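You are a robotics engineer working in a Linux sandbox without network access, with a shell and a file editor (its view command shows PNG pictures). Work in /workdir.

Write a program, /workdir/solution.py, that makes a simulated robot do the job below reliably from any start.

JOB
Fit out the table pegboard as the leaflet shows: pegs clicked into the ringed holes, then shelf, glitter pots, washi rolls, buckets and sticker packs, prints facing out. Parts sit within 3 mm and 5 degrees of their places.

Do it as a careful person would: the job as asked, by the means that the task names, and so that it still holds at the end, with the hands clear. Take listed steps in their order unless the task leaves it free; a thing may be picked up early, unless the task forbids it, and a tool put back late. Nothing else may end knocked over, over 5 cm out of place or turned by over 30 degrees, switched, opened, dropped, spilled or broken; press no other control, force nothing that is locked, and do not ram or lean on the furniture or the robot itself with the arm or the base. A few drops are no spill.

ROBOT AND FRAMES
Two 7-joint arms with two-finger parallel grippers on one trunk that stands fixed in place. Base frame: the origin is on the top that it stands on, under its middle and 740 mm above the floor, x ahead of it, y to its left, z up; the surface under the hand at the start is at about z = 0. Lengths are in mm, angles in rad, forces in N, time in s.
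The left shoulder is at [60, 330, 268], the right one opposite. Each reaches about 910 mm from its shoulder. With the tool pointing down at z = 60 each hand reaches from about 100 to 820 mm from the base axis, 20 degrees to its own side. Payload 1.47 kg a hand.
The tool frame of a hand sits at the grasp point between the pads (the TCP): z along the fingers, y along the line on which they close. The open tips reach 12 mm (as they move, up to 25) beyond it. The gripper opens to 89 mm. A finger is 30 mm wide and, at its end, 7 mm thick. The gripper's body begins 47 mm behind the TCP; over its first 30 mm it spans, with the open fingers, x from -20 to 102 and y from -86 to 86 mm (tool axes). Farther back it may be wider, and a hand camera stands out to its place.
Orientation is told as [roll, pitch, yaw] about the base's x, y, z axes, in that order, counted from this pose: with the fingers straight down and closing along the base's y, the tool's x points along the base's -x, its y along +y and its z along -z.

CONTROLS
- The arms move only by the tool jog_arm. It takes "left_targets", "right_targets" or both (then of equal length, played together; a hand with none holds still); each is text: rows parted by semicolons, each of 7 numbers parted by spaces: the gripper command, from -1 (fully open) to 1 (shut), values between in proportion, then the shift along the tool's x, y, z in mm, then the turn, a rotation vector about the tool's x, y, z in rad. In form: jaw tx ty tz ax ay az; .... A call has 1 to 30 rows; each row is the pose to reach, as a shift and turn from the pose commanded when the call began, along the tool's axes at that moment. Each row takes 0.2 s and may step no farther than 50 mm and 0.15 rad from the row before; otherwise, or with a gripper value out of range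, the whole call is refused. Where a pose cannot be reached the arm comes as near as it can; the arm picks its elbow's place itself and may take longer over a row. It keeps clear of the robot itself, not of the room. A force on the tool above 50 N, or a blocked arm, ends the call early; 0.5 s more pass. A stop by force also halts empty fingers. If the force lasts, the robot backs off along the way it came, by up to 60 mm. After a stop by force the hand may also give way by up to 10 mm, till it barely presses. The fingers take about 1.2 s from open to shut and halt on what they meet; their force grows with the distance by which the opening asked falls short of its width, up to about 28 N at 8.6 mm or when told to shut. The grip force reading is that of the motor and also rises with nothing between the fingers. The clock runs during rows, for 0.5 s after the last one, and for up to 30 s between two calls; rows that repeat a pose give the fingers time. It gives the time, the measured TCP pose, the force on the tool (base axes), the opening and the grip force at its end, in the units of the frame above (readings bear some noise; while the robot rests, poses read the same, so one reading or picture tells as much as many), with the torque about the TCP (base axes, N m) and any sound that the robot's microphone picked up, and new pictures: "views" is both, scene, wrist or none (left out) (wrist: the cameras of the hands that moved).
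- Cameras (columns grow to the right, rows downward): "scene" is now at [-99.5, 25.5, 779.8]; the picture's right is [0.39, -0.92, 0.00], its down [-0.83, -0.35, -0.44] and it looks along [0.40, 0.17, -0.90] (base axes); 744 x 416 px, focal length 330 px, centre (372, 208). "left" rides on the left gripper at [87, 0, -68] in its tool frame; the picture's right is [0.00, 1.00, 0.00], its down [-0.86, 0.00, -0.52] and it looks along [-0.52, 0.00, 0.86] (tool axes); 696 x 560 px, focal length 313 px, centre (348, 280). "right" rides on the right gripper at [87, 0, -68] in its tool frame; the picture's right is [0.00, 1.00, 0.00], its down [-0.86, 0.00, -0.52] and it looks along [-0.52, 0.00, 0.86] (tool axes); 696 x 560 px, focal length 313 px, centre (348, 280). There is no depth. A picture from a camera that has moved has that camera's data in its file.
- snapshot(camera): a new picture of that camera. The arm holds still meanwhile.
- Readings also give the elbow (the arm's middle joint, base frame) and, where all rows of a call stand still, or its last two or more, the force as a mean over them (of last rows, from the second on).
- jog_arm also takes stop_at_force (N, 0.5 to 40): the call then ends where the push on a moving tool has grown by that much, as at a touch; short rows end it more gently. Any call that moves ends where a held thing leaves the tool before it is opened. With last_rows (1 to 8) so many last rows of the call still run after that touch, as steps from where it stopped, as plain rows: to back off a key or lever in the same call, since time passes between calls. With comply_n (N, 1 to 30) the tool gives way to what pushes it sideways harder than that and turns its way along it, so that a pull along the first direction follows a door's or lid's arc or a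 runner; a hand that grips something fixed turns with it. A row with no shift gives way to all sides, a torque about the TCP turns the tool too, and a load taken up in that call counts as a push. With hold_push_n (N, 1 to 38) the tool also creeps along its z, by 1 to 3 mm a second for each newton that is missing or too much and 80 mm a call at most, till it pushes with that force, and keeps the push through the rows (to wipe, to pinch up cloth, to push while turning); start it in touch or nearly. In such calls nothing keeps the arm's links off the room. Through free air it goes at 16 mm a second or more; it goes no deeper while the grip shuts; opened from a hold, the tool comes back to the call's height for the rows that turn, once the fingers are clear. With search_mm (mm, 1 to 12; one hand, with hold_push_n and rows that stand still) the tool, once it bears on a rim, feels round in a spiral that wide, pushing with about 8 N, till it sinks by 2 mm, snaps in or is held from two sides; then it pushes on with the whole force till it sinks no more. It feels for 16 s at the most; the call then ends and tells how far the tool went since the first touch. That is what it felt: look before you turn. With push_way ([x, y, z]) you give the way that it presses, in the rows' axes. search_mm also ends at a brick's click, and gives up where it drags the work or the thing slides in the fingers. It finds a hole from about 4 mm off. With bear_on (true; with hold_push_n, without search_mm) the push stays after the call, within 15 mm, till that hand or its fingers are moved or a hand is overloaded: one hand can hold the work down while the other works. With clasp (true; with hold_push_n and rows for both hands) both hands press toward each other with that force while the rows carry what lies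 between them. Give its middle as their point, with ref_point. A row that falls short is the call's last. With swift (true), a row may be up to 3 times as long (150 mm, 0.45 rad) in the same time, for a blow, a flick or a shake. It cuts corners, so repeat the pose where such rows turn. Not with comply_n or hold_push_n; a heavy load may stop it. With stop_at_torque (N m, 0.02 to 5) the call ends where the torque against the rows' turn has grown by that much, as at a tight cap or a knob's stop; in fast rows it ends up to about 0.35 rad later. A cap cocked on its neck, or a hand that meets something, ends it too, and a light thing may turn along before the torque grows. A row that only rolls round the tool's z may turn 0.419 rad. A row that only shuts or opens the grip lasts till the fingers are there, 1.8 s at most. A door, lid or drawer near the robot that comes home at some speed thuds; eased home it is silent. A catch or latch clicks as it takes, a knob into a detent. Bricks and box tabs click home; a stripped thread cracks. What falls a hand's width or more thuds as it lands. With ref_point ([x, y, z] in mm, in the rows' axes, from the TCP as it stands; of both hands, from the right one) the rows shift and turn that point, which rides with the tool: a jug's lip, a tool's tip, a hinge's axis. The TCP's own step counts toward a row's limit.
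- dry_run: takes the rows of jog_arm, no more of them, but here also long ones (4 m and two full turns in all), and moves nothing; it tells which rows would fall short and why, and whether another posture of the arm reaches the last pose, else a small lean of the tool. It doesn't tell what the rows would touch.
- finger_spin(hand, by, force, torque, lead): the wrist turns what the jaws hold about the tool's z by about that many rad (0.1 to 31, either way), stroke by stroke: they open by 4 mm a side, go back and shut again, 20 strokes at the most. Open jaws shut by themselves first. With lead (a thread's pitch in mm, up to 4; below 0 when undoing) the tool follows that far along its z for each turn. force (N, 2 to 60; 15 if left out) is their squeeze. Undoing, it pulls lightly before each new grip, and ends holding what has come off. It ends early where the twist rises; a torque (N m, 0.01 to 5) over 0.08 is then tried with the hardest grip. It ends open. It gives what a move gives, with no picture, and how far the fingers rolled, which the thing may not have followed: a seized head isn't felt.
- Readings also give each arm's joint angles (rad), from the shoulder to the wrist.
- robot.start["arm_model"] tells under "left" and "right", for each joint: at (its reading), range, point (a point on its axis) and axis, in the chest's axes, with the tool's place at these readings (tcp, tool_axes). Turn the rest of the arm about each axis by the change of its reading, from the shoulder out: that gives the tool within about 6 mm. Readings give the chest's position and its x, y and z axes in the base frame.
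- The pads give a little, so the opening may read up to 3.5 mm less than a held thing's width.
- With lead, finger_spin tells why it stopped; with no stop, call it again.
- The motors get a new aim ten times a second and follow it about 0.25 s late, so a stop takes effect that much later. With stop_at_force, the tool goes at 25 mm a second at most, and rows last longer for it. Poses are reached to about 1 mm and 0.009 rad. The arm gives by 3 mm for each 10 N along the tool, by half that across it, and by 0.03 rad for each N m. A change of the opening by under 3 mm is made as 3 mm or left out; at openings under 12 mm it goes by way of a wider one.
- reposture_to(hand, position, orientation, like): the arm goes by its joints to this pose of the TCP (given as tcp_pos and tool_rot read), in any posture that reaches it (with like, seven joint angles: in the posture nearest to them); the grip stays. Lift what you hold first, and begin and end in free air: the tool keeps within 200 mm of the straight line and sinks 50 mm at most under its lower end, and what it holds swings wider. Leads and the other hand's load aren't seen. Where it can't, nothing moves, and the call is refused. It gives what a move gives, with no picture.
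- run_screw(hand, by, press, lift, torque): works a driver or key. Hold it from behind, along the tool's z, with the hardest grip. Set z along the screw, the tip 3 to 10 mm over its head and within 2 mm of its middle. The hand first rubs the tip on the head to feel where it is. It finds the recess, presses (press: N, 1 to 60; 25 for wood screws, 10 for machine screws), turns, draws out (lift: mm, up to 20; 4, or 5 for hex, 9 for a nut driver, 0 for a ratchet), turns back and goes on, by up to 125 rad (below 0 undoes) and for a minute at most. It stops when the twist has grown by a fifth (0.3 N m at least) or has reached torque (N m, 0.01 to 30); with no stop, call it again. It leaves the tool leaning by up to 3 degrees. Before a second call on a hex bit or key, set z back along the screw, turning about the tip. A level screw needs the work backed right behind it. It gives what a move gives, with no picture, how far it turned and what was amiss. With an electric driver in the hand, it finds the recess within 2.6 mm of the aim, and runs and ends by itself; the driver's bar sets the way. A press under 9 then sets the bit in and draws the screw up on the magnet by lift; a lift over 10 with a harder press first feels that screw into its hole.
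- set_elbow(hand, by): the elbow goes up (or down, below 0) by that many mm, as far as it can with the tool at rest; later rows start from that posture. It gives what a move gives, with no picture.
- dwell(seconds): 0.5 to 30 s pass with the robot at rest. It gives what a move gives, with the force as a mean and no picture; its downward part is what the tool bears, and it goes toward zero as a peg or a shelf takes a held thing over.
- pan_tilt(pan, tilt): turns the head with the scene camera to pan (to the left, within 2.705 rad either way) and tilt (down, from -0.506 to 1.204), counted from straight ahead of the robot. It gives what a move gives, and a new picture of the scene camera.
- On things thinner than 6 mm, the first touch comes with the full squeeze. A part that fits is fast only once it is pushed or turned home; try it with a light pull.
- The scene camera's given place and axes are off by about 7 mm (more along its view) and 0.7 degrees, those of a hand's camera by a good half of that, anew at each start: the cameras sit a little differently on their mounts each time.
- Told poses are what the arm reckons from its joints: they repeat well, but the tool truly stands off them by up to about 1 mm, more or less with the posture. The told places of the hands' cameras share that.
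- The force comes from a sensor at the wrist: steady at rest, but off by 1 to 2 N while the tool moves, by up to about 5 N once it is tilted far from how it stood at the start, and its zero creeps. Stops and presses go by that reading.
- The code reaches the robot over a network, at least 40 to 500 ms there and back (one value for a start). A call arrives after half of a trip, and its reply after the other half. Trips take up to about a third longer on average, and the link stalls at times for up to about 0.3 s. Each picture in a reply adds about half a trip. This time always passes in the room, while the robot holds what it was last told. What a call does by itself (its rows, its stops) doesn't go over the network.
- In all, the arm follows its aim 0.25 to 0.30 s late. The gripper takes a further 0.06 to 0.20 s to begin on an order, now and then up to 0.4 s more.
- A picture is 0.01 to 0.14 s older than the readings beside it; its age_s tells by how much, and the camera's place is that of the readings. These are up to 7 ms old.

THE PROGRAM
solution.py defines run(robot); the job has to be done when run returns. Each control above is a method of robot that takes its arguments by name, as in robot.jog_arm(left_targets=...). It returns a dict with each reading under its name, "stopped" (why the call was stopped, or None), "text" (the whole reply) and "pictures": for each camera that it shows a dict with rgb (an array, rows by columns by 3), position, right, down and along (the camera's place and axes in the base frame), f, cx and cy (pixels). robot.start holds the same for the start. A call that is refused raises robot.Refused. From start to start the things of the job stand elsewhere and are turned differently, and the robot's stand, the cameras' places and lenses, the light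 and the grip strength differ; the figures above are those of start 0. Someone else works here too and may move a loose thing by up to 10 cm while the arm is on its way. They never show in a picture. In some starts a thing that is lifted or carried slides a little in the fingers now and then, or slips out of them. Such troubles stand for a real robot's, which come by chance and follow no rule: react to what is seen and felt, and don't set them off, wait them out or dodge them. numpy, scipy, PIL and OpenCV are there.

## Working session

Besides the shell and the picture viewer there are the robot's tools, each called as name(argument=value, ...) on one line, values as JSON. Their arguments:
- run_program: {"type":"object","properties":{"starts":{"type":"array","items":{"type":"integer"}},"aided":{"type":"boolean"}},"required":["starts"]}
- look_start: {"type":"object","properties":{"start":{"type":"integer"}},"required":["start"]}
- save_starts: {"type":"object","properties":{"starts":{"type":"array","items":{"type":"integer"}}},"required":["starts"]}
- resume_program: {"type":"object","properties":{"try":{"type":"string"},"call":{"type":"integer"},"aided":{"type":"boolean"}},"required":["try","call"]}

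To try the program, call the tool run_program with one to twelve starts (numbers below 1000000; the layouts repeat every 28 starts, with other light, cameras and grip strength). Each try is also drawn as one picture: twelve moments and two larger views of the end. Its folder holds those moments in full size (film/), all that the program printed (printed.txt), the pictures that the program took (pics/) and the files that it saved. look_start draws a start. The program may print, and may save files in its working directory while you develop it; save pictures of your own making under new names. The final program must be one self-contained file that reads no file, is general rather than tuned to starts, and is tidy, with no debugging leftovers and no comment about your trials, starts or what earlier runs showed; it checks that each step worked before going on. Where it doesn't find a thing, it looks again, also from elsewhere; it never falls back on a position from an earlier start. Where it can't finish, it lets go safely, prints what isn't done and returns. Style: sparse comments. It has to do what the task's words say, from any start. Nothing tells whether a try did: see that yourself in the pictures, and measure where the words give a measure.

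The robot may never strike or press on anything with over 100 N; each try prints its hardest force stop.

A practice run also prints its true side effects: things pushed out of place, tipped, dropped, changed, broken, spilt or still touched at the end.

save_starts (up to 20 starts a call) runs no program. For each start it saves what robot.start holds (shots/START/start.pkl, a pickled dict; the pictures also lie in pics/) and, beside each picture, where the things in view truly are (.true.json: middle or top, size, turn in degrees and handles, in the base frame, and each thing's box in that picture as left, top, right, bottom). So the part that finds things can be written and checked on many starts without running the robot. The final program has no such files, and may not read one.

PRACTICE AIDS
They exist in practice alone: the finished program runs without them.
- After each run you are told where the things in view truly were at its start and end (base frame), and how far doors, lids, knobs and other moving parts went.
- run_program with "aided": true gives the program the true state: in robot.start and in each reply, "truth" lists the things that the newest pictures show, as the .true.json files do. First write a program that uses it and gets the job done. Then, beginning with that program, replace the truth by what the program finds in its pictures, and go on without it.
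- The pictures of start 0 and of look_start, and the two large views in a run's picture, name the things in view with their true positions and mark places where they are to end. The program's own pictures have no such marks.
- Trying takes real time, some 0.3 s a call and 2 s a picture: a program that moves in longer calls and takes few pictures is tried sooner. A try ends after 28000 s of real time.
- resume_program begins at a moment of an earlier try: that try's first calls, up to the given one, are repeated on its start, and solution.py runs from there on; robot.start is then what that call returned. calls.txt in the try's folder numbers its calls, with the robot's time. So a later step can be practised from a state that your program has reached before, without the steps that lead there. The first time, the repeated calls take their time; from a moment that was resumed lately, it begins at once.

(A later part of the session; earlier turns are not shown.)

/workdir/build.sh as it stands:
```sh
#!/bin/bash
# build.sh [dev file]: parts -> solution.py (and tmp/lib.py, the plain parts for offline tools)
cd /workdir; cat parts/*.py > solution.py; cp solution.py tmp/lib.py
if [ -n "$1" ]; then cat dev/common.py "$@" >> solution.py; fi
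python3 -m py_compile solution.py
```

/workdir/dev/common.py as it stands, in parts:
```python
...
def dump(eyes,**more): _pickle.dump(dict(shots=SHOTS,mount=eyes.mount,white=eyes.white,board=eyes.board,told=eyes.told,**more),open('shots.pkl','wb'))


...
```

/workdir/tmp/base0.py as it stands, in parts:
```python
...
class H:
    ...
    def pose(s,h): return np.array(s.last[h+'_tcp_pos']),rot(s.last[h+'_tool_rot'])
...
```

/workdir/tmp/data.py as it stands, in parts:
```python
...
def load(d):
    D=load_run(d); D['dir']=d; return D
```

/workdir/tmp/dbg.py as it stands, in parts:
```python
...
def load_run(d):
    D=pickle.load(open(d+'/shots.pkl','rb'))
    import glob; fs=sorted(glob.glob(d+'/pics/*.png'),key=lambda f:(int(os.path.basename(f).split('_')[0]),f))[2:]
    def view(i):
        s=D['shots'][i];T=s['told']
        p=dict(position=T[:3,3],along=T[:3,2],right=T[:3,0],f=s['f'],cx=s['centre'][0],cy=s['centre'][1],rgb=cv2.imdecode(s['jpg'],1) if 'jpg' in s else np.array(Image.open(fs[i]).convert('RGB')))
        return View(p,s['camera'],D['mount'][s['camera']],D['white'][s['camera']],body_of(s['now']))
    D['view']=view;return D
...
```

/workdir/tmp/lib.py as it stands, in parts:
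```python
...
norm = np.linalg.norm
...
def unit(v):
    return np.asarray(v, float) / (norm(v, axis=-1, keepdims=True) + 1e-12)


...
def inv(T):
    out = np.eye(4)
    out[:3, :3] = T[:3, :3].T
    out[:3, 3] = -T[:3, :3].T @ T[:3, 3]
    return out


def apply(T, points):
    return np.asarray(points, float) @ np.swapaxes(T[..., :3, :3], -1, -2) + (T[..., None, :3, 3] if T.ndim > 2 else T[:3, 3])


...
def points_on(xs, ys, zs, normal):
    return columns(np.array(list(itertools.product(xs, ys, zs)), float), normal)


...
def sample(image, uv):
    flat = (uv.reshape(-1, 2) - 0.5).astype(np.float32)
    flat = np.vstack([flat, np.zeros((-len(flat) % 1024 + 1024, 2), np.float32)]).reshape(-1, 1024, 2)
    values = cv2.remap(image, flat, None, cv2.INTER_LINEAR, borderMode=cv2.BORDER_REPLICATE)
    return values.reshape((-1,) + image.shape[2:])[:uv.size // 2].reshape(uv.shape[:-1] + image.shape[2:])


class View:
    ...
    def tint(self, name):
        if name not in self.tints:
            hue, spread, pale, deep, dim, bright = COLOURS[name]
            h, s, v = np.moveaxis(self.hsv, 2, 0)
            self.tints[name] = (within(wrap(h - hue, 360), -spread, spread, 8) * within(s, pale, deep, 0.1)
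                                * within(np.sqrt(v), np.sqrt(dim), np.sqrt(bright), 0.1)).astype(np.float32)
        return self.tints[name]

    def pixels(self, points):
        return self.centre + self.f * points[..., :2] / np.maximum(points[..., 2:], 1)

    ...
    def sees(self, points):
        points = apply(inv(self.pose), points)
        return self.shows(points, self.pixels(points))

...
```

```bash
cd /workdir && cat parts/90_job.py; cat tmp/plain.py; cat dev/common.py
```

```text
# ---------------------------------------------------------------- the job

Hold = namedtuple("Hold", "hand part grasp")
STEADY = np.array([1.5, 0.8, 1.5, 0.01, 0.02, 0.01])
SLIDING = np.array([4, 0.5, 4, 0.012, 0.12, 0.012])
HANGING = np.array([4, 1.5, 1.5, 0.05, 0.05, 0.07])
DROOPING = np.array([6, 3, 4, 0.1, 0.1, 0.1])
TIPPED = np.array([7, 7, 3, 0.3, 0.3, 1.5])
TOUCH, SQUEEZE, NUDGE, CLICK, PRESS = 6.0, 12.0, 9.0, 18.0, 26.0
PECKS = np.vstack([0 * Z, 1.6 * ring_of(6), 3.0 * ring_of(12)])
THREADS = [0 * Y, 2.5 * Y, -2.5 * Y, 2.5 * Z, -2.5 * Z]


def unwedging(part):
    """The turn that sets upright a pack that leans back in its slot; else it may jam there and take the tray along."""
    up, foot = part.pose[:3, 2], shift(apply(part.pose, -40 * Z))
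    leans = part.kind is PACK and up[2] > 0.95 and up[0] > 0
    return foot @ turn(np.cross(up, Z) * leans) @ inv(foot)


class Job:
    def __init__(self, robot):
        self.rig = Rig(robot)
        self.eyes = Eyes(self.rig)
        self.stock = Stock(self.rig, self.eyes)
        self.planner = Planner(self.rig, self.stock)
        self.hold = None

    # ---- holding

    def keep(self, hand, part, grasp):
        self.hold = Hold(hand, part, grasp)
        self.rig.load[hand] = placed(inv(grasp.pose), part.kind.load)
        part.socket, part.hung, part.fallen = None, False, False
        self.stock.note(part, None)

    def held_pose(self):
        return self.rig.tool(self.hold.hand) @ inv(self.hold.grasp.pose)

    def grips(self, hand, grasp):
        return max(grasp.width - 4.5, 0.8) < self.rig.opening(hand) < grasp.width + 3.5

    def assure(self):
        if not self.grips(self.hold.hand, self.hold.grasp):
            raise Trouble("it slipped out of the fingers")

    def let_go(self):
        self.assure()
        hand, part, grasp = self.hold
        self.stock.note(part, self.held_pose())
        self.rig.jog(hand, opening=grasp.gape, rest=3)
        self.hold, self.rig.load[hand] = None, NO_LOAD

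    def draw_back(self, hand, distance):
        path = [back(self.rig.tool(hand), distance)]
        self.rig.give_room(hand, path)
        self.rig.jog(hand, path, step=12)

    def leave(self):
        """Lets go of a part that rests on the table, and draws back."""
        hand, part, _ = self.hold
        self.let_go()
        part.fallen = True
        self.draw_back(hand, APPROACH)

    def lose(self, part, position):
        part.last_seen, part.socket, part.doubted = position, None, []
        part.fallen, part.hung, part.done = True, False, False
        self.stock.note(part, None)

    def recover(self):
        """After a trouble: a part that has left the fingers is on its place, if it was near, or else on the table."""
        self.rig.call("dwell", seconds=1.0)
        if self.hold and not self.grips(self.hold.hand, self.hold.grasp):
            (hand, part, grasp), pose = self.hold, self.held_pose()
            self.hold, self.rig.load[hand] = None, NO_LOAD
            self.lose(part, pose[:3, 3])
            if gap(pose, self.stock.goal(part))[0] < 45:
                part.hung, part.fallen = True, False
                self.stock.note(part, self.stock.goal(part))
                self.rig.jog(hand, opening=grasp.gape, rest=2)
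                self.feel(hand, [back(self.rig.tool(hand), 40)])

    # ---- going up to things

    def fail(self, hand, T, why):
        self.planner.failed.append((hand, T))
        raise Trouble(why)

    def approach(self, move, opening=None, alone=True):
        if alone:
            self.rig.make_way(move.hand)
        if opening is not None:
            self.rig.jog(move.hand, opening=opening)
        try:
            self.rig.travel(move.hand, move.first, move.path[0])
        except Trouble as trouble:
            self.fail(move.hand, move.path[0], str(trouble))

    def clear_for(self, hand, part, grasp, path, margin=-0.5):
        """Makes sure that the hand can go along a path, if need be by parking the other."""
        rig, balls = self.rig, hand_balls(grasp.gape)
        if rig.hand_room(line(path), balls, [part.name]).min() < margin:
            raise Trouble("the way to it is not clear")
        rig.give_room(hand, path, balls)
        if not rig.can_follow(hand, path, balls, -6):
            self.fail(hand, path[0], "the arm can't follow")

    def feel(self, hand, path, force=TOUCH):
        """Goes along a path and tells whether something stopped it; the last bit is a move of its own, which makes it exact."""
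        *way, before, end = [self.rig.tool(hand), *path]
        nearly = blend(end, before, min(4 / (gap(before, end)[0] + 0.1), 0.5))
        legs = [*way, before, nearly][1:], [end]
        return any(self.rig.jog(hand, leg, step=12, rest=1, stop_at_force=force) for leg in legs) or gap(self.rig.tool(hand), end)[0] > 3

    def seize(self, hand, grasp, before, at):
        rig = self.rig
        if not self.feel(hand, [blend(at, before, 0.66), at]) or gap(rig.tool(hand), at)[0] < (3 if grasp.cost < MAKESHIFT else 5):
            rig.jog(hand, opening=grasp.width - SQUEEZE, rest=3)
            if self.grips(hand, grasp):
                return
        rig.jog(hand, opening=grasp.gape, rest=2)
        rig.jog(hand, [before], step=15)
        self.fail(hand, at, "the fingers missed it")

    # ---- looking at the work

    def watch(self, hand, part, pose, twice=True):
        """Views of a part at the fingers by this hand and the other; and what takes true poses to those this arm tells."""
        solids = self.rig.room(("floors", "surroundings", part.name))
        points = apply(pose, part.kind.edges[::len(part.kind.edges) // 12, :3])
        views = [self.eyes.view(hand), twice and self.eyes.look_across(hand, points, solids)]
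        views = list(filter(None, views))
        errors = [self.eyes.anchor(view, self.stock.hiders(part) + part.kind.at(pose)) for view in views]
        return views, errors[0]

    def measure(self, views, error):
        """Finds how the part lies in the fingers."""
        self.assure()
        hand, part, grasp = self.hold
        tool, swing = inv(error) @ self.rig.tool(hand), 1 if part.misses or part.kind in (PEG, SHELF, PACK) else 0.25
        spreads = STEADY, SLIDING * (1, 1, 1, 1, swing, 1), SLIDING * (3, 1, 3, 1, 2 * swing, 1)
        hiders = self.stock.hiders() + self.rig.solids["board"]
        pose = retrace(part.kind, part.colour, tool @ inv(grasp.pose), views, spreads, tool, hiders)
        if part.kind is SHELF:
            slid = [relocate(SHELF, part.colour, pose @ shift(x * X), views, SLIDING * (2, 1, 2, 1, 1, 1), tool, hiders)[1] for x in both(30, 60)]
            scores = outline_score(SHELF, np.array([pose, *slid]), views, hiders)
            if scores.max() > max(scores[0] + 0.1, 0.4):
                pose = slid[scores.argmax() - 1]
        self.keep(hand, part, grasp._replace(pose=inv(pose) @ tool))

    def slid(self, view, error):
        hand, part, grasp = self.hold
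        tool = inv(error) @ self.rig.tool(hand)
        pose = fit(part.kind, tool @ inv(grasp.pose), [view], SLIDING / 8, tool, (1.5, 1, 0.8))
        likely, other = relocate(part.kind, part.colour, pose, [view], SLIDING, tool)
        distance, angle = gap(part.kind.aligned(other, pose), pose)
        return distance > 2.5 or angle > 3 * DEG or likely > likeness(part.kind, part.colour, pose[None], [view])[0] + 0.08

    def examine(self):
        """Looks at the held part, a peg only where in doubt; returns what takes true poses to those that the arm tells."""
        hand, part, _ = self.hold
        if part.kind is PEG and not part.misses:
            (view,), error = self.watch(hand, part, self.held_pose(), False)
            if not self.slid(view, error):
                return error
        views, error = self.watch(hand, part, self.held_pose())
        self.measure(views, error)
        if part.kind is POT and self.stock.shelf.hung:
            shelf, hiders = self.stock.shelf, self.stock.hiders(self.stock.shelf) + POT.at(self.held_pose())
            seen = fit(SHELF, shelf.pose, views, (1, 1, 0.3, 0.004, 0.004, 0.004), shelf.pose, (2, 1.2, 0.8), hiders)
            self.stock.note(shelf, seen)
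        return error

    def check(self, part, views):
        """Finds a part on the board and, save for a peg, judges whether it is in its place; False where it is not to be seen."""
        stock, goal = self.stock, self.stock.goal(part)
        spread = DROOPING if part.kind is PEG else HANGING
        likely, pose = relocate(part.kind, part.colour, part.pose, views, spread, self.eyes.board, stock.hiders(part))
        part.done = False
        if likely < part.kind.sure - 0.15:
            return False
        if part.kind is POT and relocate(POT, part.colour, goal @ ON_SIDE, views, TIPPED, solids=stock.hiders(part), count=2500)[0] > likely + 0.04:
            return False
        stock.note(part, part.kind.aligned(pose, goal))
        if part.kind is PEG:
            return True
        miss, angle = (part.pose - goal)[:3, 3] @ self.eyes.board[:3, :3], gap(part.pose, goal)[1]
        limits, turned = ((4, 4, 3), 6) if part.kind is POT else ((2.1, 3, 3), 3.4) if part.mends < 2 else ((2.8, 3, 3), 4.6)
        part.done, part.trouble = (abs(miss) < limits).all() and angle < turned * DEG, "it is off its place"
        return True

    # ---- the steps

    def pick(self, part, plan):
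        rig, stock, hand, grasp = self.rig, self.stock, plan.hand, plan.grasp
        self.approach(plan.move, grasp.gape)
        views = list(filter(None, [self.eyes.view(hand), part.socket is None and self.eyes.look_beside(hand)]))
        if not stock.confirm(part, views):
            if part.fallen or part.kind is PEG or not stock.find(part, views, part.pose[:3, 3], 130, 0.08):
                stock.doubt(part)
                stock.seek(part)
            raise Trouble("it was not where it had been")
        stock.review(views, part.fallen)
        before, at, lifted = path = self.planner.pick_paths(part, grasp)[plan.move.index]
        self.clear_for(hand, part, grasp, path, BRUSH - 1 if part.fallen else -0.5)
        righting, snag = unwedging(part), 4 if part.fallen else BUMP
        stock.doubt(part)
        self.seize(hand, grasp, before, at)
        self.keep(hand, part, grasp)
        if rig.jog(hand, righting @ [rig.tool(hand), blend(at, lifted, 0.3)], step=4, stop_at_force=snag):
            self.assure()
            rig.jog(hand, [at], step=4)
            self.leave()
            self.fail(hand, at, "it is caught")
        if rig.jog(hand, [righting @ lifted], step=15):
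            raise Trouble(rig.now["stopped"])

    def slide(self, part, move):
        rig, hand, (before, start, end, _) = self.rig, move.hand, move.path
        self.approach(move, 0)
        self.planner.failed.append((hand, start))
        self.lose(part, (part.pose + end - start)[:3, 3])
        self.feel(hand, [blend(start, before, 0.4), shift(3 * Z) @ start], 4)
        tool = rig.tool(hand)
        if gap(tool, start)[0] < 9:
            rig.jog(hand, [tool] * 5 + [shift((end - start)[:3, 3]) @ tool], step=4, hold_push_n=4, push_way=(-tool[2, :3]).tolist())
            rig.jog(hand, [shift(5 * Z) @ rig.tool(hand)], step=4)
        self.feel(hand, [back(rig.tool(hand), 40)])

    def place(self, move):
        hand, part, _ = self.hold
        self.approach(move)
        path = self.examine() @ self.planner.place_paths(part, self.hold.grasp)[move.index]
        distance, angle = gap(path[0], self.rig.tool(hand))
        if distance < 12 and angle < 8 * DEG:
            self.put_on(path)

    def put_on(self, path):
        rig, (hand, part, grasp) = self.rig, self.hold
        self.clear_for(hand, part, grasp, path)
        clicks = rig.clicks
        {PEG: self.seat, POT: self.peck}.get(part.kind, self.thread)(hand, *path[:-1])
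        self.let_go()
        self.stock.note(part, self.stock.goal(part))
        part.hung = True
        self.draw_back(hand, WITHDRAW)
        if part.kind is PEG:
            part.done, part.trouble = rig.clicks > clicks, "it has not clicked in"
        else:
            self.check(part, self.watch(hand, part, part.pose)[0])

    def back_out(self, hand, path, why):
        self.assure()
        self.hold.part.misses += 1
        self.rig.give_room(hand, path)
        self.rig.jog(hand, path, step=8)
        raise Trouble(why)

    def push(self, hand, force):
        """Pushes straight at the board and lets up. The arm yields aslant; a side force from that would jam a peg."""
        rig, inward, tool = self.rig, self.eyes.board[:3, 0], self.rig.tool(hand)
        way = unit(give(hand, rig.joints(hand), force * inward) + 3 * inward)
        rig.jog(hand, rest=15, hold_push_n=force * way @ inward, push_way=(way @ tool[:3, :3]).tolist())
        reached = rig.tool(hand)
        rig.jog(hand, [shift(give(hand, rig.joints(hand), rig.force(hand))) @ reached], step=3, rest=2)
        return reached

    def seat(self, hand, before, goal):
        """Finds the hole and clicks the peg in; one that is held from the side would slip, and is only set in."""
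        rig, inward, clicks = self.rig, self.eyes.board[:3, 0], self.rig.clicks
        force = CLICK if inward @ goal[:3, 2] > 0.6 else NUDGE
        self.feel(hand, [before, shift(-inward * 21) @ goal])
        self.assure()
        rig.jog(hand, rest=3, hold_push_n=force, search_mm=4, push_way=(inward @ goal[:3, :3]).tolist())
        self.assure()
        if rig.clicks == clicks and 0 < (goal - rig.tool(hand))[:3, 3] @ inward < 10:
            self.push(hand, force + 2)
        if rig.clicks == clicks:
            part = self.hold.part
            part.misses += 1
            error = self.examine()
            short = (inv(error) @ self.held_pose() - self.stock.goal(part))[:3, 3] @ self.eyes.board[:3, :3]
            if short[0] < -11 or norm(short[1:]) > 4:
                self.back_out(hand, [shift(-inward * 30) @ rig.tool(hand)], "the hole was not found")

    def peck(self, hand, *path):
        """Tries spots round the goal till the pot sinks into its recess; in there, it makes up for how far the shelf is off."""
        rig, stock, pot, (*entry, goal), heights = self.rig, self.stock, self.hold.part, path, []
        stray = 0.75 * np.clip((stock.goal(stock.shelf) @ pot.place - stock.goal(pot))[:3, 3], -3, 3) * (1, 1, 0)

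        def lower(offset, rise=10):
            aim, raised = shift(offset) @ goal, shift(rise * Z) @ rig.tool(hand)
            rig.jog(hand, [raised, shift((raised - aim)[2, 3] * Z) @ aim], step=4, rest=1)
            rig.jog(hand, [shift(-10 * Z) @ aim], step=2, rest=1, stop_at_force=2.5)
            self.assure()
            return (rig.tool(hand) - goal)[2, 3]

        for offset in PECKS if not self.feel(hand, entry) else ():
            heights.append(lower(offset))
            deepest, sunk = PECKS[np.argmin(heights)], max(heights) - 7
            if heights[0] < 2.5 or heights[-1] < sunk or heights[-1] > min(heights) + 7 and lower(deepest) < sunk:
                if norm(stray) > 0.6:
                    lower(deepest + stray, 3)
                return
        self.back_out(hand, [shift(20 * Z) @ rig.tool(hand)], "the recess was not found")

    def thread(self, hand, *path):
        """Takes the part in over its peg and lowers it."""
        *entry, goal = path
        for offset in THREADS:
            way = [shift(self.eyes.board[:3, :3] @ offset) @ T for T in entry]
            if not self.feel(hand, way):
                self.feel(hand, [goal], 4)
                return
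            self.assure()
            self.rig.jog(hand, way[:1], step=8)
        self.back_out(hand, entry[:1], "it does not go over the peg")

    def press(self, part, plan):
        """Pushes a peg home with the shut fingers."""
        rig, hand, board, clicks = self.rig, plan.hand, self.eyes.board[:3, :3], self.rig.clicks
        self.approach(plan.move, 0)
        views, error = self.watch(hand, part, part.pose)
        if self.check(part, views) and not self.stock.pressable(part):
            return
        before, home = error @ plan.move.path
        part.mends += 1
        rig.give_room(hand, [before, home])
        touched = self.feel(hand, [before, shift(board[:, 0] * 4) @ home])
        if touched:
            depth, *aside = (self.push(hand, PRESS + 3 * min(part.mends, 3)) - home)[:3, 3] @ board
            part.done = rig.clicks > clicks or part.mends > 1 and -2 < depth < 3 and norm(aside) < 5
        rig.jog(hand, [before], step=12)
        if not touched:
            self.lose(part, part.pose[:3, 3])

    def mend(self, part, plan):
        """Looks closely at a part on the board, and sets it right where it is off."""
        hand, grasp = plan.hand, plan.grasp
        self.approach(plan.move, grasp.gape)
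        views, error = self.watch(hand, part, part.pose)
        if not self.check(part, views):
            return self.lose(part, part.pose[:3, 3])
        if not part.done:
            part.mends += 1
            before, at, raised, *_ = path = error @ self.planner.mend_paths(part, grasp)[plan.move.index]
            self.clear_for(hand, part, grasp, path)
            self.seize(hand, grasp, before, at)
            self.keep(hand, part, grasp)
            self.feel(hand, [raised])
            self.put_on(self.examine() @ self.planner.place_paths(part, self.hold.grasp)[plan.move.index][-3:])

    def hand_over(self, meeting):
        rig, (giver, part, _) = self.rig, self.hold
        taker = OTHER[giver]
        self.approach(meeting.give)
        self.approach(meeting.take, meeting.grasp.gape, alone=False)
        self.measure([self.eyes.view(hand) for hand in HANDS], np.eye(4))
        at = self.held_pose() @ meeting.grasp.pose
        self.seize(taker, meeting.grasp, back(at, APPROACH), at)
        rig.jog(giver, opening=self.hold.grasp.gape, rest=3)
        rig.load[giver] = NO_LOAD
        self.keep(taker, part, meeting.grasp)
        rig.jog(giver, [back(rig.tool(giver), WITHDRAW)], step=15)

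    def set_down(self, move):
        hand, part, grasp = self.hold
        self.approach(move)
        at = self.examine() @ move.path[1] @ inv(grasp.pose) @ self.hold.grasp.pose
        self.rig.give_room(hand, [at])
        self.feel(hand, [shift(30 * Z) @ at, shift(-(LEEWAY + 4) * Z) @ at], 4)
        self.leave()

    def carry_on(self):
        planner, (hand, part, grasp) = self.planner, self.hold
        move = planner.placing(hand, part, grasp)
        if move:
            return self.place(move)
        move = planner.relay(hand, part, grasp, planner.placers(part)) or planner.staging(hand, part, grasp)
        if not move:
            raise Trouble("no way to take it on")
        return (self.hand_over if isinstance(move, Meeting) else self.set_down)(move)

    def uncover(self, part):
        """Draws a part that can't be picked up into the open, or takes up a thing that is in the way."""
        part.shifts += 1
        move = self.planner.sliding(part)
        if move:
            return self.slide(part, move)
        other = self.planner.hindrance(part)
        plan = other and self.planner.setting_aside(other)
        if not plan:
            raise Impasse("the hands can't get at it")
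        self.pick(other, plan)

    def fetching(self, part):
        if part.kind is POT and part.fallen:
            self.stock.orient(part)
        return self.planner.fetching(part)

    def advance(self, part):
        """Takes the part one step nearer to its place."""
        if self.hold:
            return self.carry_on() if self.hold.part is part else self.put_away()
        if part.pose is None:
            return self.stock.seek(part)
        plan = self.planner.mending(part) if part.hung else self.fetching(part)
        if not plan and not part.hung and not part.fallen:
            self.stock.seek(part)
            plan = self.fetching(part)
        if not plan and not part.hung and part.shifts < 8:
            return self.uncover(part)
        if not plan:
            raise Impasse("the hands can't get at it")
        return (self.pick if not part.hung else self.mend if plan.grasp.width else self.press)(part, plan)

    def put_away(self):
        """Frees the hand: the part goes on a free spot, or else straight down."""
        for careful in (True, True, False):
            if self.hold is None:
                return
            try:
                move = careful and self.planner.staging(*self.hold)
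                if move:
                    self.set_down(move)
                elif not careful:
                    hand, height = self.hold.hand, self.held_pose()[2, 3]
                    self.feel(hand, [shift(-height * Z) @ self.rig.tool(hand)])
                    self.hold.part.fallen = True
                    self.let_go()
                    self.rig.jog(hand, [shift(height * Z) @ self.rig.tool(hand)])
            except Trouble:
                self.recover()

    def work_on(self, part, patient):
        enough = min(part.troubles + 5, 15)
        for _ in range(16):
            if part.done or part.troubles >= enough or patient and self.stock.hemmed_in(part):
                break
            try:
                self.advance(part)
            except Trouble as trouble:
                part.troubles, part.trouble = part.troubles + 1, str(trouble)
                self.recover()
                if isinstance(trouble, Impasse):
                    break
        self.put_away()

    def fit_out(self):
        for kind, patient in itertools.product((PEG, SHELF, POT, ROLL, BUCKET, PACK), (True, False, False)):
            for part in self.stock.of(kind):
                if all(need.hung for need in part.needs):
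                    self.work_on(part, patient)

    def inspect(self):
        """Looks over both halves of the board; what seems amiss is no longer taken as done."""
        stock, eyes = self.stock, self.eyes
        for column in (1, 5):
            target = apply(eyes.board, hole(column, 1.4) - 30 * X)
            views = list(filter(None, (eyes.look_from(target, (24, 12, 38), 330, (a, a - 15, a + 15)) for a in (150, 210))))
            for view in views:
                eyes.anchor(view, stock.hiders())
            for part in stock.parts:
                if views and part.done and part.kind is not PEG and abs(part.pose[1, 3] - target[1]) < 2 * PITCH:
                    part.mends, from_close = max(part.mends, 2), part.pose
                    if self.check(part, views) and part.done:
                        stock.note(part, from_close)


def run(robot):
    job = Job(robot)
    try:
        job.stock.survey()
        job.fit_out()
        job.inspect()
        job.fit_out()
        for hand in HANDS:
            job.rig.make_way(hand)
    except Trouble as trouble:
        print(f"Stopped: {trouble}.")
    for part in job.stock.parts:
        if not part.done:
            print(f"Not done: {part.name} ({part.trouble}).")
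from dbg import *
import glob
class FakeRobot:
    def __init__(s,n):
        s.start=pickle.load(open(f'shots/{n%28}/start.pkl','rb'))
def load_plain(d,yc,face):
    n=int(d.split('start')[1]); job=Job(FakeRobot(n)); eyes=job.eyes
    fs={int(os.path.basename(f).split('_')[0]):f for f in glob.glob(d+'/pics/*.png') if not os.path.basename(f).startswith('000')}
    def view(i,opening=89):
        f=fs[i]; cam=os.path.basename(f)[:-4].split('_')[1]; p=json.load(open(f[:-4]+'.json')); p['rgb']=np.array(Image.open(f).convert('RGB'))
        for k in ('position','along','right'): p[k]=np.array(p[k],float)
        tool=frame(p['position'],p['along'],p['right'])@inv(eyes.told[cam])
        v=View(p,cam,eyes.mount[cam],eyes.white[cam],placed(tool,hand_balls(opening))); v.n=i; return v
    eyes.put_board(shift((face,yc,100)))
    shades={h:[] for h in HANDS}; early=[]
    for i in sorted(fs)[:10]:
        v=view(i)
        if v.pose[2,2]<-0.85 or len(shades[v.camera])==3: early.append(i); continue
        l,pose=eyes.pin_board(v); pose=eyes.sight(v,pose)
        if pose is not None:
            spots=apply(pose,BOARD.patches['white'][:,:3]); shades[v.camera].append(sample(v.rgb,v.pixels(apply(inv(v.pose),spots[v.sees(spots)]))))
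    for h in HANDS: eyes.white[h]=np.median(np.vstack(shades[h]),0)
    return job,view,sorted(fs),early

# ================= dev helpers
import time as _time, pickle as _pickle
np.set_printoptions(suppress=True, precision=2, linewidth=170)
def truth(rig, name, near=None):
    ts = [t for t in rig.truths if name in t['name']]
    return ts if near is None else min(ts, key=lambda t: norm(np.array(t['centre']) - near))
LOG=open('log.txt','w')
_call = Rig.call
def _logged(self, control, **a):
    try:
        r = _call(self, control, **a)
    except Trouble as e:
        LOG.write(f'!! {e} {a}\n'); raise
    if 'truth' in r and r['truth']:
        self.truths = r['truth']['things'] if isinstance(r['truth'], dict) else r['truth']
    self.calls = getattr(self, 'calls', 0) + 1
    notes=[l for l in r.get('text','').split('\n') if not l.startswith(('time','left_','right_','chest','head pan','truth','left joints','right joints')) and l.strip()]
    LOG.write(f"#{self.calls} {control} { {k:(v if 'targets' not in k else v.count(';')+1) for k,v in a.items()} } t={r.get('time')} {notes} "+' '.join(f"{h[0]}:{r[h+'_tcp_pos']} F{r[h+'_contact_force']} w{r[h+'_opening']} q{r[h+'_joint angles']}" for h in HANDS if 'time' in r and (h==a.get('hand') or h+'_targets' in a))+'\n'); LOG.flush()
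    h = a.get('hand') or ('left' if 'left_targets' in a else 'right' if 'right_targets' in a else None)
    if h and VERBOSE and 'time' in r:
        extra = {k: v for k, v in r.items() if k not in self.robot.start and k not in ('truth', 'pictures') and 'allow a turn' not in k}
        dq = np.round(abs(self.joints(h) - a['like']).max(), 2) if 'like' in a else ''
        print(f"   #{self.calls} {r['time']:.0f}s {control[:4]} {h[0]} {r[h+'_tcp_pos']} F{r[h+'_contact_force']} w{r[h+'_opening']} g{r[h+'_grasp_force']} {dq} {r['stopped'] or ''} {extra or ''}")
    return r
Rig.call = _logged
VERBOSE = True
SHOTS=[]
_view=Eyes.view
def _kept(self,camera,picture=None):
    v=_view(self,camera,picture); r=self.rig
    v.n=len(SHOTS)
    SHOTS.append(dict(camera=camera,told=v.told,f=v.f,centre=v.centre,now={k:x for k,x in r.now.items() if k not in('pictures','truth','text')},truth=getattr(r,'truths',None),call=getattr(r,'calls',0),tag=TAG[0]))
    return v
TAG=['']
Eyes.view=_kept
def dump(eyes,**more): _pickle.dump(dict(shots=SHOTS,mount=eyes.mount,white=eyes.white,board=eyes.board,told=eyes.told,**more),open('shots.pkl','wb'))


_expect=Rig.expect
def _exp(self,hand,T):
    try: _expect(self,hand,T)
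    except Trouble as e:
        print('   !!',e,np.round(gap(self.tool(hand),T),3),'call',self.calls)
        raise
Rig.expect=_exp
Rig.calls=0
```

```bash
cd /workdir && cat tmp/dbg.py; cat tmp/ed.py; grep -l "check .* pack" runs/*/log.txt | tr '\n' ' '; grep -n "def mend_paths" -A22 parts/80_plan.py; grep -n "def place_paths" -A16 parts/80_plan.py; grep -n "def mending" -A25 parts/80_plan.py; grep -n "seeds(" parts/*.py | cut -c1-150
```

```text
import os,sys,json,pickle,time; sys.path.insert(0,'.'); sys.path.insert(0,'tmp')
from lib import *
from PIL import Image
np.set_printoptions(suppress=True,precision=2,linewidth=170)
def body_of(now):
    class R: start=now
    r=Rig(R); return np.vstack([r.body(h) for h in HANDS])
def draw(view,items,mask=True,sc=1):
    im=cv2.resize(view.rgb.copy(),None,fx=sc,fy=sc,interpolation=cv2.INTER_CUBIC)
    if mask:
        m=cv2.resize((view.body_depth<9000).astype(np.uint8),None,fx=CELL*sc,fy=CELL*sc,interpolation=cv2.INTER_NEAREST)
        cv2.drawContours(im,cv2.findContours(m,cv2.RETR_LIST,cv2.CHAIN_APPROX_NONE)[0],-1,(0,160,255),1)
    for shape,T,*c in items:
        _,_,uv,n,seen=(v[0] for v in view.trace(shape,(inv(view.pose)@T)[None]))
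        for p in uv[seen]: cv2.circle(im,tuple(((p*sc-.5)*16).astype(int).tolist()),14,c[0] if c else (255,0,255),-1,cv2.LINE_AA,4)
    return im
def sheet(ims,cols,out='tmp/m0.png',sc=1):
    h=max(i.shape[0] for i in ims);w=max(i.shape[1] for i in ims);M=np.zeros((h*-(-len(ims)//cols),w*cols,3),np.uint8)
    for k,i in enumerate(ims): M[h*(k//cols):h*(k//cols)+i.shape[0],w*(k%cols):w*(k%cols)+i.shape[1]]=i
    Image.fromarray(cv2.resize(M,None,fx=sc,fy=sc,interpolation=cv2.INTER_AREA)).save(out)
def load_run(d):
    D=pickle.load(open(d+'/shots.pkl','rb'))
    import glob; fs=sorted(glob.glob(d+'/pics/*.png'),key=lambda f:(int(os.path.basename(f).split('_')[0]),f))[2:]
    def view(i):
        s=D['shots'][i];T=s['told']
        p=dict(position=T[:3,3],along=T[:3,2],right=T[:3,0],f=s['f'],cx=s['centre'][0],cy=s['centre'][1],rgb=cv2.imdecode(s['jpg'],1) if 'jpg' in s else np.array(Image.open(fs[i]).convert('RGB')))
        return View(p,s['camera'],D['mount'][s['camera']],D['white'][s['camera']],body_of(s['now']))
    D['view']=view;return D
def kind_of(t):
    n=t['name']
    k=PEG if 'peg' in n else POT if 'glitter' in n else ROLL if 'roll' in n else BUCKET if 'bucket' in n else PACK if 'pack' in n else SHELF
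    c={'beech':'wood','pot':'wood','star':'black','dot':'white'}.get(n.split()[0],n.split()[0])
    T=shift(np.array(t['centre'],float)-(0,0,.5 if k in(PEG,ROLL) else 0))@turn(Z*t['yaw']*DEG)
    if k is PACK: T=T@turn(-X*t['tilt']*DEG)
    return k,c,T
def sub(f,a,b,n=1):
    s=open(f).read(); assert s.count(a)>=1,(f,a); open(f,'w').write(s.replace(a,b,n))
def between(f,a,b,new):
    s=open(f).read(); i=s.index(a); j=s.index(b,i) if b else len(s); open(f,'w').write(s[:i]+new+s[j:])
G,A,R,H,K,V,E,S,U,P,J=('/workdir/parts/'+n+'.py' for n in '10_geom 20_arm 30_rig 40_shapes 45_kinds 50_sight 60_eyes 70_stock 75_hunt 80_plan 90_job'.split())
runs/024_start56/log.txt runs/024_start60/log.txt runs/024_start63/log.txt runs/024_start68/log.txt runs/024_start69/log.txt runs/024_start75/log.txt runs/025_start100/log.txt runs/025_start86/log.txt runs/025_start89/log.txt runs/025_start92/log.txt runs/025_start94/log.txt runs/025_start95/log.txt runs/025_start98/log.txt runs/026_start113/log.txt runs/026_start119/log.txt runs/026_start121/log.txt runs/026_start126/log.txt runs/026_start133/log.txt runs/027_start144/log.txt runs/027_start145/log.txt runs/027_start150/log.txt runs/027_start158/log.txt runs/027_start161/log.txt runs/027_start165/log.txt runs/028_start169/log.txt runs/028_start171/log.txt runs/028_start174/log.txt runs/028_start182/log.txt runs/028_start185/log.txt runs/028_start188/log.txt runs/028_start190/log.txt runs/028_start193/log.txt runs/028_start195/log.txt runs/029_start198/log.txt runs/029_start200/log.txt runs/029_start201/log.txt runs/029_start203/log.txt runs/029_start204/log.txt runs/029_start205/log.txt runs/029_start206/log.txt runs/029_start207/log.txt runs/029_start208/log.txt runs/030_start211/log.txt runs/030_start212/log.txt runs/030_start217/log.txt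 runs/031_start237/log.txt runs/031_start239/log.txt runs/031_start240/log.txt runs/031_start242/log.txt runs/031_start243/log.txt runs/031_start245/log.txt runs/031_start247/log.txt runs/031_start248/log.txt runs/031_start250/log.txt runs/031_start252/log.txt runs/035_start275/log.txt runs/035_start277/log.txt runs/035_start279/log.txt runs/035_start283/log.txt runs/035_start284/log.txt runs/035_start285/log.txt runs/035_start286/log.txt runs/035_start287/log.txt runs/035_start288/log.txt runs/035_start289/log.txt runs/037_start275/log.txt runs/037_start280/log.txt runs/037_start283/log.txt runs/037_start296/log.txt runs/037_start299/log.txt 50:    def mend_paths(self, part, grasp):
51-        """Paths that take hold of a part on the board and free it, or that press on a peg's end."""
52-        places = self.place_paths(part, grasp)
53-        if not grasp.width:
54-            return places[:, :2]
55-        tools = part.pose @ part.kind.lean @ part.kind.twins @ grasp.pose
56-        raised = shift(self.stock.eyes.board[:3, :3] @ part.kind.entry[-1])
57-        return np.array([[back(T, APPROACH), T, raised @ T, *place[-3:]] for T, place in zip(tools, places)])
58-
59-    def move(self, hand, part, grasp, paths, near=None, margin=MARGIN):
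60-        return self.rig.choose(hand, paths, hand_balls(grasp.gape), margin, [part.name], near, self.costs(hand, paths), self.parked(OTHER[hand]))
61-
62-    def ranked(self, part, paths_of, ways, margin=MARGIN):
63-        """Of some (cost, hand, grasp), those whose paths may do, the likeliest first."""
64-        rated = []
65-        for cost, hand, grasp in ways:
66-            paths = paths_of(part, grasp)
67-            guess = self.rig.rate(hand, paths, hand_balls(grasp.gape), margin, [part.name], costs=self.costs(hand, paths))[1].min()
68-            rated.append((cost + guess, hand, grasp))
69-        return sorted((way for way in rated if np.isfinite(way[0])), key=lambda way: way[0])
70-
71-    def plans(self, part, paths_of, ways, count, margin=MARGIN):
72-        """So many of them that do, each with its move."""
45:    def place_paths(self, part, grasp):
46-        board = self.stock.eyes.board[:3, :3]
47-        tools = self.stock.goal(part) @ part.kind.lean @ part.kind.twins @ grasp.pose
48-        return np.array([[shift(board @ offset) @ T for offset in part.kind.entry] + [T, back(T, WITHDRAW)] for T in tools])
49-
50-    def mend_paths(self, part, grasp):
51-        """Paths that take hold of a part on the board and free it, or that press on a peg's end."""
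52-        places = self.place_paths(part, grasp)
53-        if not grasp.width:
54-            return places[:, :2]
55-        tools = part.pose @ part.kind.lean @ part.kind.twins @ grasp.pose
56-        raised = shift(self.stock.eyes.board[:3, :3] @ part.kind.entry[-1])
57-        return np.array([[back(T, APPROACH), T, raised @ T, *place[-3:]] for T, place in zip(tools, places)])
58-
59-    def move(self, hand, part, grasp, paths, near=None, margin=MARGIN):
60-        return self.rig.choose(hand, paths, hand_balls(grasp.gape), margin, [part.name], near, self.costs(hand, paths), self.parked(OTHER[hand]))
61-
87:    def mending(self, part):
88-        for grasps in (PRESSES * int(self.stock.pressable(part)), part.kind.grasps):
89-            plans = list(self.plans(part, self.mend_paths, self.ways(grasps), 4))
90-            if plans:
91-                return min(plans, key=lambda plan: plan.move.cost + plan.grasp.cost)
92-        return None
93-
94-    def direct(self, part, pose, placers):
95-        best = None
96-        for guess, hand, grasp, pick in self.plans(part, partial(self.pick_paths, pose=pose), placers, 12):
97-            if best and guess > best.cost - 0.3:
98-                break
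99-            place = self.placing(hand, part, grasp, pick.last)
100-            if place and (best is None or pick.cost + place.cost + grasp.cost < best.cost):
101-                best = Plan(pick.cost + place.cost + grasp.cost, hand, grasp, pick)
102-        return best
103-
104-    def meeting(self, hand, part, grasp, placers):
105-        """Where and how the other hand can take the part over."""
106-        rig, taker, pairs = self.rig, OTHER[hand], []
107-
108-        def swept(T, grasp):
109-            return [placed(back(T, d), hand_balls(grasp.gape if d else grasp.width)) for d in (0, 0.1, 28, 60)]
110-
111-        held = swept(grasp.pose, grasp)
112-        for cost, _, wanted in (way for way in placers if way[1] == taker):
parts/70_stock.py:112:    def seeds(self, thing, around=None, radius=None):
parts/70_stock.py:143:        for likely, seen, pose in self.matches(thing, self.seeds(thing, around, radius), views, 3):
parts/75_hunt.py:66:    def seeds(self, spot, views, count=16000):
parts/75_hunt.py:107:        views, standing = views[:3], stock.seeds(part, spot, 50)
parts/75_hunt.py:110:        matches = [match for seeds in self.seeds(spot, wary) for match in stock.matches(part, seeds, wary, 2)]
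```

```bash
cd /workdir && sed -n 1,75p parts/45_kinds.py; grep -n "def look_across" -A28 parts/60_eyes.py; grep -n "def look_beside" -A22 parts/60_eyes.py
```

```text
Grasp = namedtuple("Grasp", "pose width gape cost")
MAKESHIFT = 5.0
DOWN = frame((0, 0, 0), -Z, X)
UPRIGHT, ON_SIDE, OVER = np.eye(4), turn(Y * np.pi / 2), turn(X * np.pi)


def spins(count):
    return np.array([turn(Z * 2 * np.pi * k / count) for k in range(count)])


ROUND = np.vstack([spins(24), OVER @ spins(24)])


def grasps(points, tilts, bite, width, gape, cost=0.0, turns=(0, 180), axes=np.eye(4)):
    """The tool comes down the z of axes, tilted about the line on which it closes; its tips pass each point by bite."""
    return [Grasp(shift(p) @ axes @ turn(Z * a * DEG) @ turn(Y * t * DEG) @ DOWN @ shift((bite - fingertip(width)) * Z), width, gape, cost)
            for p, t, a in itertools.product(points, tilts, turns)]


def pinches(points, depths, width, gape, cost=0.0, turns=(0, 180), axes=np.eye(4), tilts=(0, 22, 42, 60)):
    """Makeshift grasps, tilted with the camera up: the lowest corners of the fingers pass each point by a depth, the greater the better."""
    return [Grasp(shift(p) @ axes @ turn(Z * a * DEG) @ shift(-depth * Z) @ turn(-Y * t * DEG) @ DOWN @ shift((15 * np.sign(t), 0, -fingertip(width))),
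                  width, gape, MAKESHIFT + cost + abs(t) / 40 + norm(p) / 50 + 1.5 * n)
            for p, t, a, (n, depth) in itertools.product(points, tilts, turns, enumerate(depths))]


def tiptoe(T):
    """The pose, turned like T, that has the lowest edge of the shut fingers at the origin."""
    corners = apply(T, [(x, y, fingertip(0)) for x in (15, -15) for y in (7, -7)])
    return shift(-corners[corners[:, 2] < corners[:, 2].min() + 0.5].mean(0)) @ T


def both(*values):
    return [s * v for v in values for s in ((1, -1) if v else (1,))]


def resting(height, pose=np.eye(4), yaws=1, period=360):
    return [turn(Z * k * period / yaws * DEG) @ shift(height * Z) @ pose for k in range(yaws)]


class Kind(Shape):
    """A shape that can be handled: its grasps, its like poses, the ways it can rest and its way onto the board."""

    def __init__(self, edges, patches, solids, tubes=(), rests=(), spacing=6.0, sure=0.6, stands=None, lean=np.eye(4), **handling):
        super().__init__(edges, patches, solids, tubes, rests, spacing, sure)
        self.stands, self.lean = stands or rests, lean
        self.load = self.balls()
        self.grasps, self.pinches, self.twins = handling["grasps"], handling["pinches"], handling["twins"]
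        self.falls, self.entry, self.lift = handling["falls"], handling["entry"], handling["lift"]
        self.is_round = len(self.twins) > 2

    def squared(self, pose):
        """A round thing that lies is given the spin at which its grasps come straight down."""
        return frame(pose[:3, 3], pose[:3, 2], -Z) if self.is_round and abs(pose[2, 2]) < 0.8 else pose

    def aligned(self, pose, to):
        """Of the poses in which the thing looks the same, the one that is turned least from to."""
        pose = max(pose @ self.twins, key=lambda T: np.trace(T[:3, :3].T @ to[:3, :3]))
        return frame(pose[:3, 3], pose[:3, 2], to[:3, 0]) if self.is_round else pose


def points_on(xs, ys, zs, normal):
    return columns(np.array(list(itertools.product(xs, ys, zs)), float), normal)


def rectangle(length, width, height, count):
    corners = [(a * length / 2, b * width / 2, height) for a, b in ((1, 1), (-1, 1), (-1, -1), (1, -1))]
    return np.vstack([edge(corners[i - 1], corners[i], Z, Z, count) for i in range(4)])


def handle(count):
    angles = np.linspace(0.1, np.pi - 0.1, count)
    centres = np.stack([27.5 * np.cos(angles), 0 * angles, 4.7 + 41 * np.sin(angles)], 1)
    return columns(centres, unit(np.stack([-27.5 * np.sin(angles), 0 * angles, 41 * np.cos(angles)], 1)), 1.1, 0)

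79:    def look_across(self, hand, points, hiders):
80-        """A picture, by the other hand, of points that lie at this hand's fingers."""
81-        rig, target = self.rig, points.mean(0)
82-        ways = np.array([towards(a, e) for a in range(116, 245, 16) for e in (12, 26, 40, 54, 68)])
83-        rays = columns((points[:, None] + ways[:, None, None] * np.r_[8:60:7, 60:230:20][:, None]).reshape(-1, 3), 0)
84-        rays = rays.reshape(len(ways), len(points), -1, 4)
85-        body = rig.body(hand, balls=hand_balls(rig.opening(hand)))
86-        hidden = np.array([np.minimum(ball_gap(some, body) - 3, clearance(some, hiders)) < 0 for some in rays]).mean(1)
87-        costs = 5 * hidden + 5 * np.maximum(0.65 - abs(ways @ rig.tool(hand)[:3, 1]), 0)
88-        nearness = ways @ unit(SHOULDER[OTHER[hand]] - target)
89-        for chosen in (costs < costs.min() + 3, (hidden < 0.6) & (nearness > np.median(nearness)), hidden < 0.6):
90-            options = list(itertools.product(np.flatnonzero(chosen), (230, 320, 430)))
91-            try:
92-                if options:
93-                    return self.look(self.aim(OTHER[hand], target, [target + ways[n] * d for n, d in options], [costs[n] + d / 120 for n, d in options]))
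94-            except Trouble:
95-                continue
96-        return None
97-
98-    def put_board(self, pose):
99-        self.board = pose
100-        self.rig.over_table = apply(pose, OVER_TABLE)
101-        self.rig.solids["board"], self.rig.solids["feet"] = BOARD.at(pose)[:1], BOARD.at(pose)[1:]
102-        self.rig.solids["surroundings"] = [(pose @ T, half, False) for T, half, _ in (BACK_WALL, LEAFLET, CLOTHES)]
103-
104-    def find_board(self):
105-        seeds = spread_over(np.arange(440, 700, 8), np.arange(-400, 600, 8), [LOWEST_ROW], np.array([-8, 0, 8]) * DEG)
106-        picture = self.rig.now["pictures"]["scene"]
107-        for pan in (0.0, 0.4, -0.4, None):
66:    def look_beside(self, hand):
67-        """A second picture from a short way to the side, for depth."""
68-        rig, tool = self.rig, self.rig.tool(hand)
69-        sides = sorted((1, -1), key=lambda s: s * tool[0, 1])
70-        for side, (aside, up) in itertools.product(sides, ((80, 0), (80, 35), (55, 0), (55, 50))):
71-            T = shift(up * Z) @ tool @ shift(side * aside * Y)
72-            if rig.hand_room(line([tool, T])[2:], rig.tool_balls(hand)).min() > 10 and rig.can_follow(hand, [T]):
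73-                rig.jog(hand, [T])
74-                view = self.view(hand)
75-                rig.jog(hand, [tool])
76-                return view
77-        return None
78-
79-    def look_across(self, hand, points, hiders):
80-        """A picture, by the other hand, of points that lie at this hand's fingers."""
81-        rig, target = self.rig, points.mean(0)
82-        ways = np.array([towards(a, e) for a in range(116, 245, 16) for e in (12, 26, 40, 54, 68)])
83-        rays = columns((points[:, None] + ways[:, None, None] * np.r_[8:60:7, 60:230:20][:, None]).reshape(-1, 3), 0)
84-        rays = rays.reshape(len(ways), len(points), -1, 4)
85-        body = rig.body(hand, balls=hand_balls(rig.opening(hand)))
86-        hidden = np.array([np.minimum(ball_gap(some, body) - 3, clearance(some, hiders)) < 0 for some in rays]).mean(1)
87-        costs = 5 * hidden + 5 * np.maximum(0.65 - abs(ways @ rig.tool(hand)[:3, 1]), 0)
88-        nearness = ways @ unit(SHOULDER[OTHER[hand]] - target)
```

```bash
cd /workdir && ./build.sh && cat > tmp/pe.py <<'E'
from dbg import *
import glob
AREA=points_on(np.arange(-22,23,4),[0],np.arange(-36,9,4),Y)[:,:3]
rows=[]
ds=sorted(glob.glob('runs/03[0157]_*')+glob.glob('runs/029_*')+glob.glob('runs/028_*'))[int(sys.argv[1])::2]
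for d in ds:
    if not os.path.exists(d+'/shots.pkl'): continue
    try: D=load_run(d)
    except Exception as e: continue
    for i,s in enumerate(D['shots']):
        ms=[m for m in s.get('marks',[]) if 'pack' in m['name'] and m['pose'] is not None]
        if not ms: continue
        try: v=D['view'](i)
        except Exception: continue
        for m in ms:
            v.pose=m['poses'][m['views'].index(i)]; pose=m['pose']
            P=apply(pose,AREA); facing=unit(v.pose[:3,3]-P.mean(0))@-pose[:3,1]; seen=v.sees(P)
            if seen.mean()<0.5 or abs(facing)<0.15: continue
            uv=v.pixels(apply(inv(v.pose),P[seen]))
            rows.append((d[5:],i,m['what'],m['name'][:4],facing,seen.mean(),sample(v.tint('vivid'),uv).mean(),norm(v.pose[:3,3]-P.mean(0)),v.hsv[uv[:,1].astype(int),uv[:,0].astype(int)]))
pickle.dump(rows,open(f'tmp/pe{sys.argv[1]}.pkl','wb'))
E
export OMP_NUM_THREADS=1; (timeout 200 python tmp/pe.py 0 & timeout 200 python tmp/pe.py 1; wait); python - <<'E'
import pickle,numpy as np
rows=pickle.load(open('tmp/pe0.pkl','rb'))+pickle.load(open('tmp/pe1.pkl','rb'))
for nm in ('star','dot '):
  for what in ('find','confirm','measure','check'):
    for lo,hi in ((-1,-.5),(-.5,-.3),(-.3,-.15),(.15,.3),(.3,.5),(.5,1)):
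        r=[x for x in rows if x[3]==nm and x[2]==what and lo<x[4]<=hi]
        if r: print(nm,what,lo,hi,len(r),np.percentile([x[6] for x in r],[0,10,50,90,100]).round(2))
print()
for x in rows:
    if abs(x[4])>.3 and (x[4]>0)!=(x[6]>0.07): print(x[:4],np.round(x[4:8],2))
E
```

```text
star find -1 -0.5 1 [0.4 0.4 0.4 0.4 0.4]
star find -0.5 -0.3 1 [0.02 0.02 0.02 0.02 0.02]
star find 0.15 0.3 13 [0.44 0.5  0.74 0.83 0.87]
star find 0.3 0.5 42 [0.37 0.54 0.7  0.76 0.81]
star find 0.5 1 44 [0.21 0.3  0.41 0.49 0.54]
star confirm -0.5 -0.3 1 [0.5 0.5 0.5 0.5 0.5]
star confirm 0.15 0.3 14 [0.46 0.47 0.59 0.67 0.73]
star confirm 0.3 0.5 29 [0.34 0.44 0.5  0.66 0.69]
star confirm 0.5 1 10 [0.32 0.37 0.48 0.55 0.57]
star measure 0.15 0.3 2 [0.32 0.36 0.53 0.69 0.73]
star measure 0.5 1 55 [0.   0.38 0.47 0.52 0.58]
star check 0.15 0.3 10 [0.6  0.64 0.79 0.83 0.84]
star check 0.5 1 135 [0.   0.43 0.5  0.6  0.71]
dot  find 0.15 0.3 25 [0.   0.19 0.28 0.33 0.37]
dot  find 0.3 0.5 32 [0.16 0.23 0.28 0.31 0.37]
dot  find 0.5 1 50 [0.33 0.38 0.43 0.46 0.57]
dot  confirm -1 -0.5 4 [0.   0.   0.   0.04 0.05]
dot  confirm 0.15 0.3 7 [0.18 0.19 0.27 0.32 0.35]
dot  confirm 0.3 0.5 35 [0.   0.25 0.31 0.37 0.41]
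dot  confirm 0.5 1 6 [0.25 0.28 0.42 0.51 0.51]
dot  measure -1 -0.5 1 [0. 0. 0. 0. 0.]
dot  measure 0.5 1 46 [0.4  0.44 0.49 0.53 0.56]
dot  check 0.15 0.3 12 [0.05 0.1  0.3  0.44 0.53]
dot  check 0.5 1 124 [0.31 0.4  0.48 0.52 0.55]

('030_start212', 148, 'confirm', 'dot ') [  0.33   1.     0.   242.04]
('030_start215', 156, 'confirm', 'dot ') [  0.36   1.     0.   223.68]
('037_start283', 5, 'find', 'star') [-5.8000e-01  1.0000e+00  4.0000e-01  4.0847e+02]
('037_start283', 16, 'confirm', 'star') [ -0.38   1.     0.5  237.26]
('037_start283', 18, 'measure', 'star') [  0.83   1.     0.   239.86]
('037_start283', 20, 'check', 'star') [  0.92   1.     0.   232.3 ]
```

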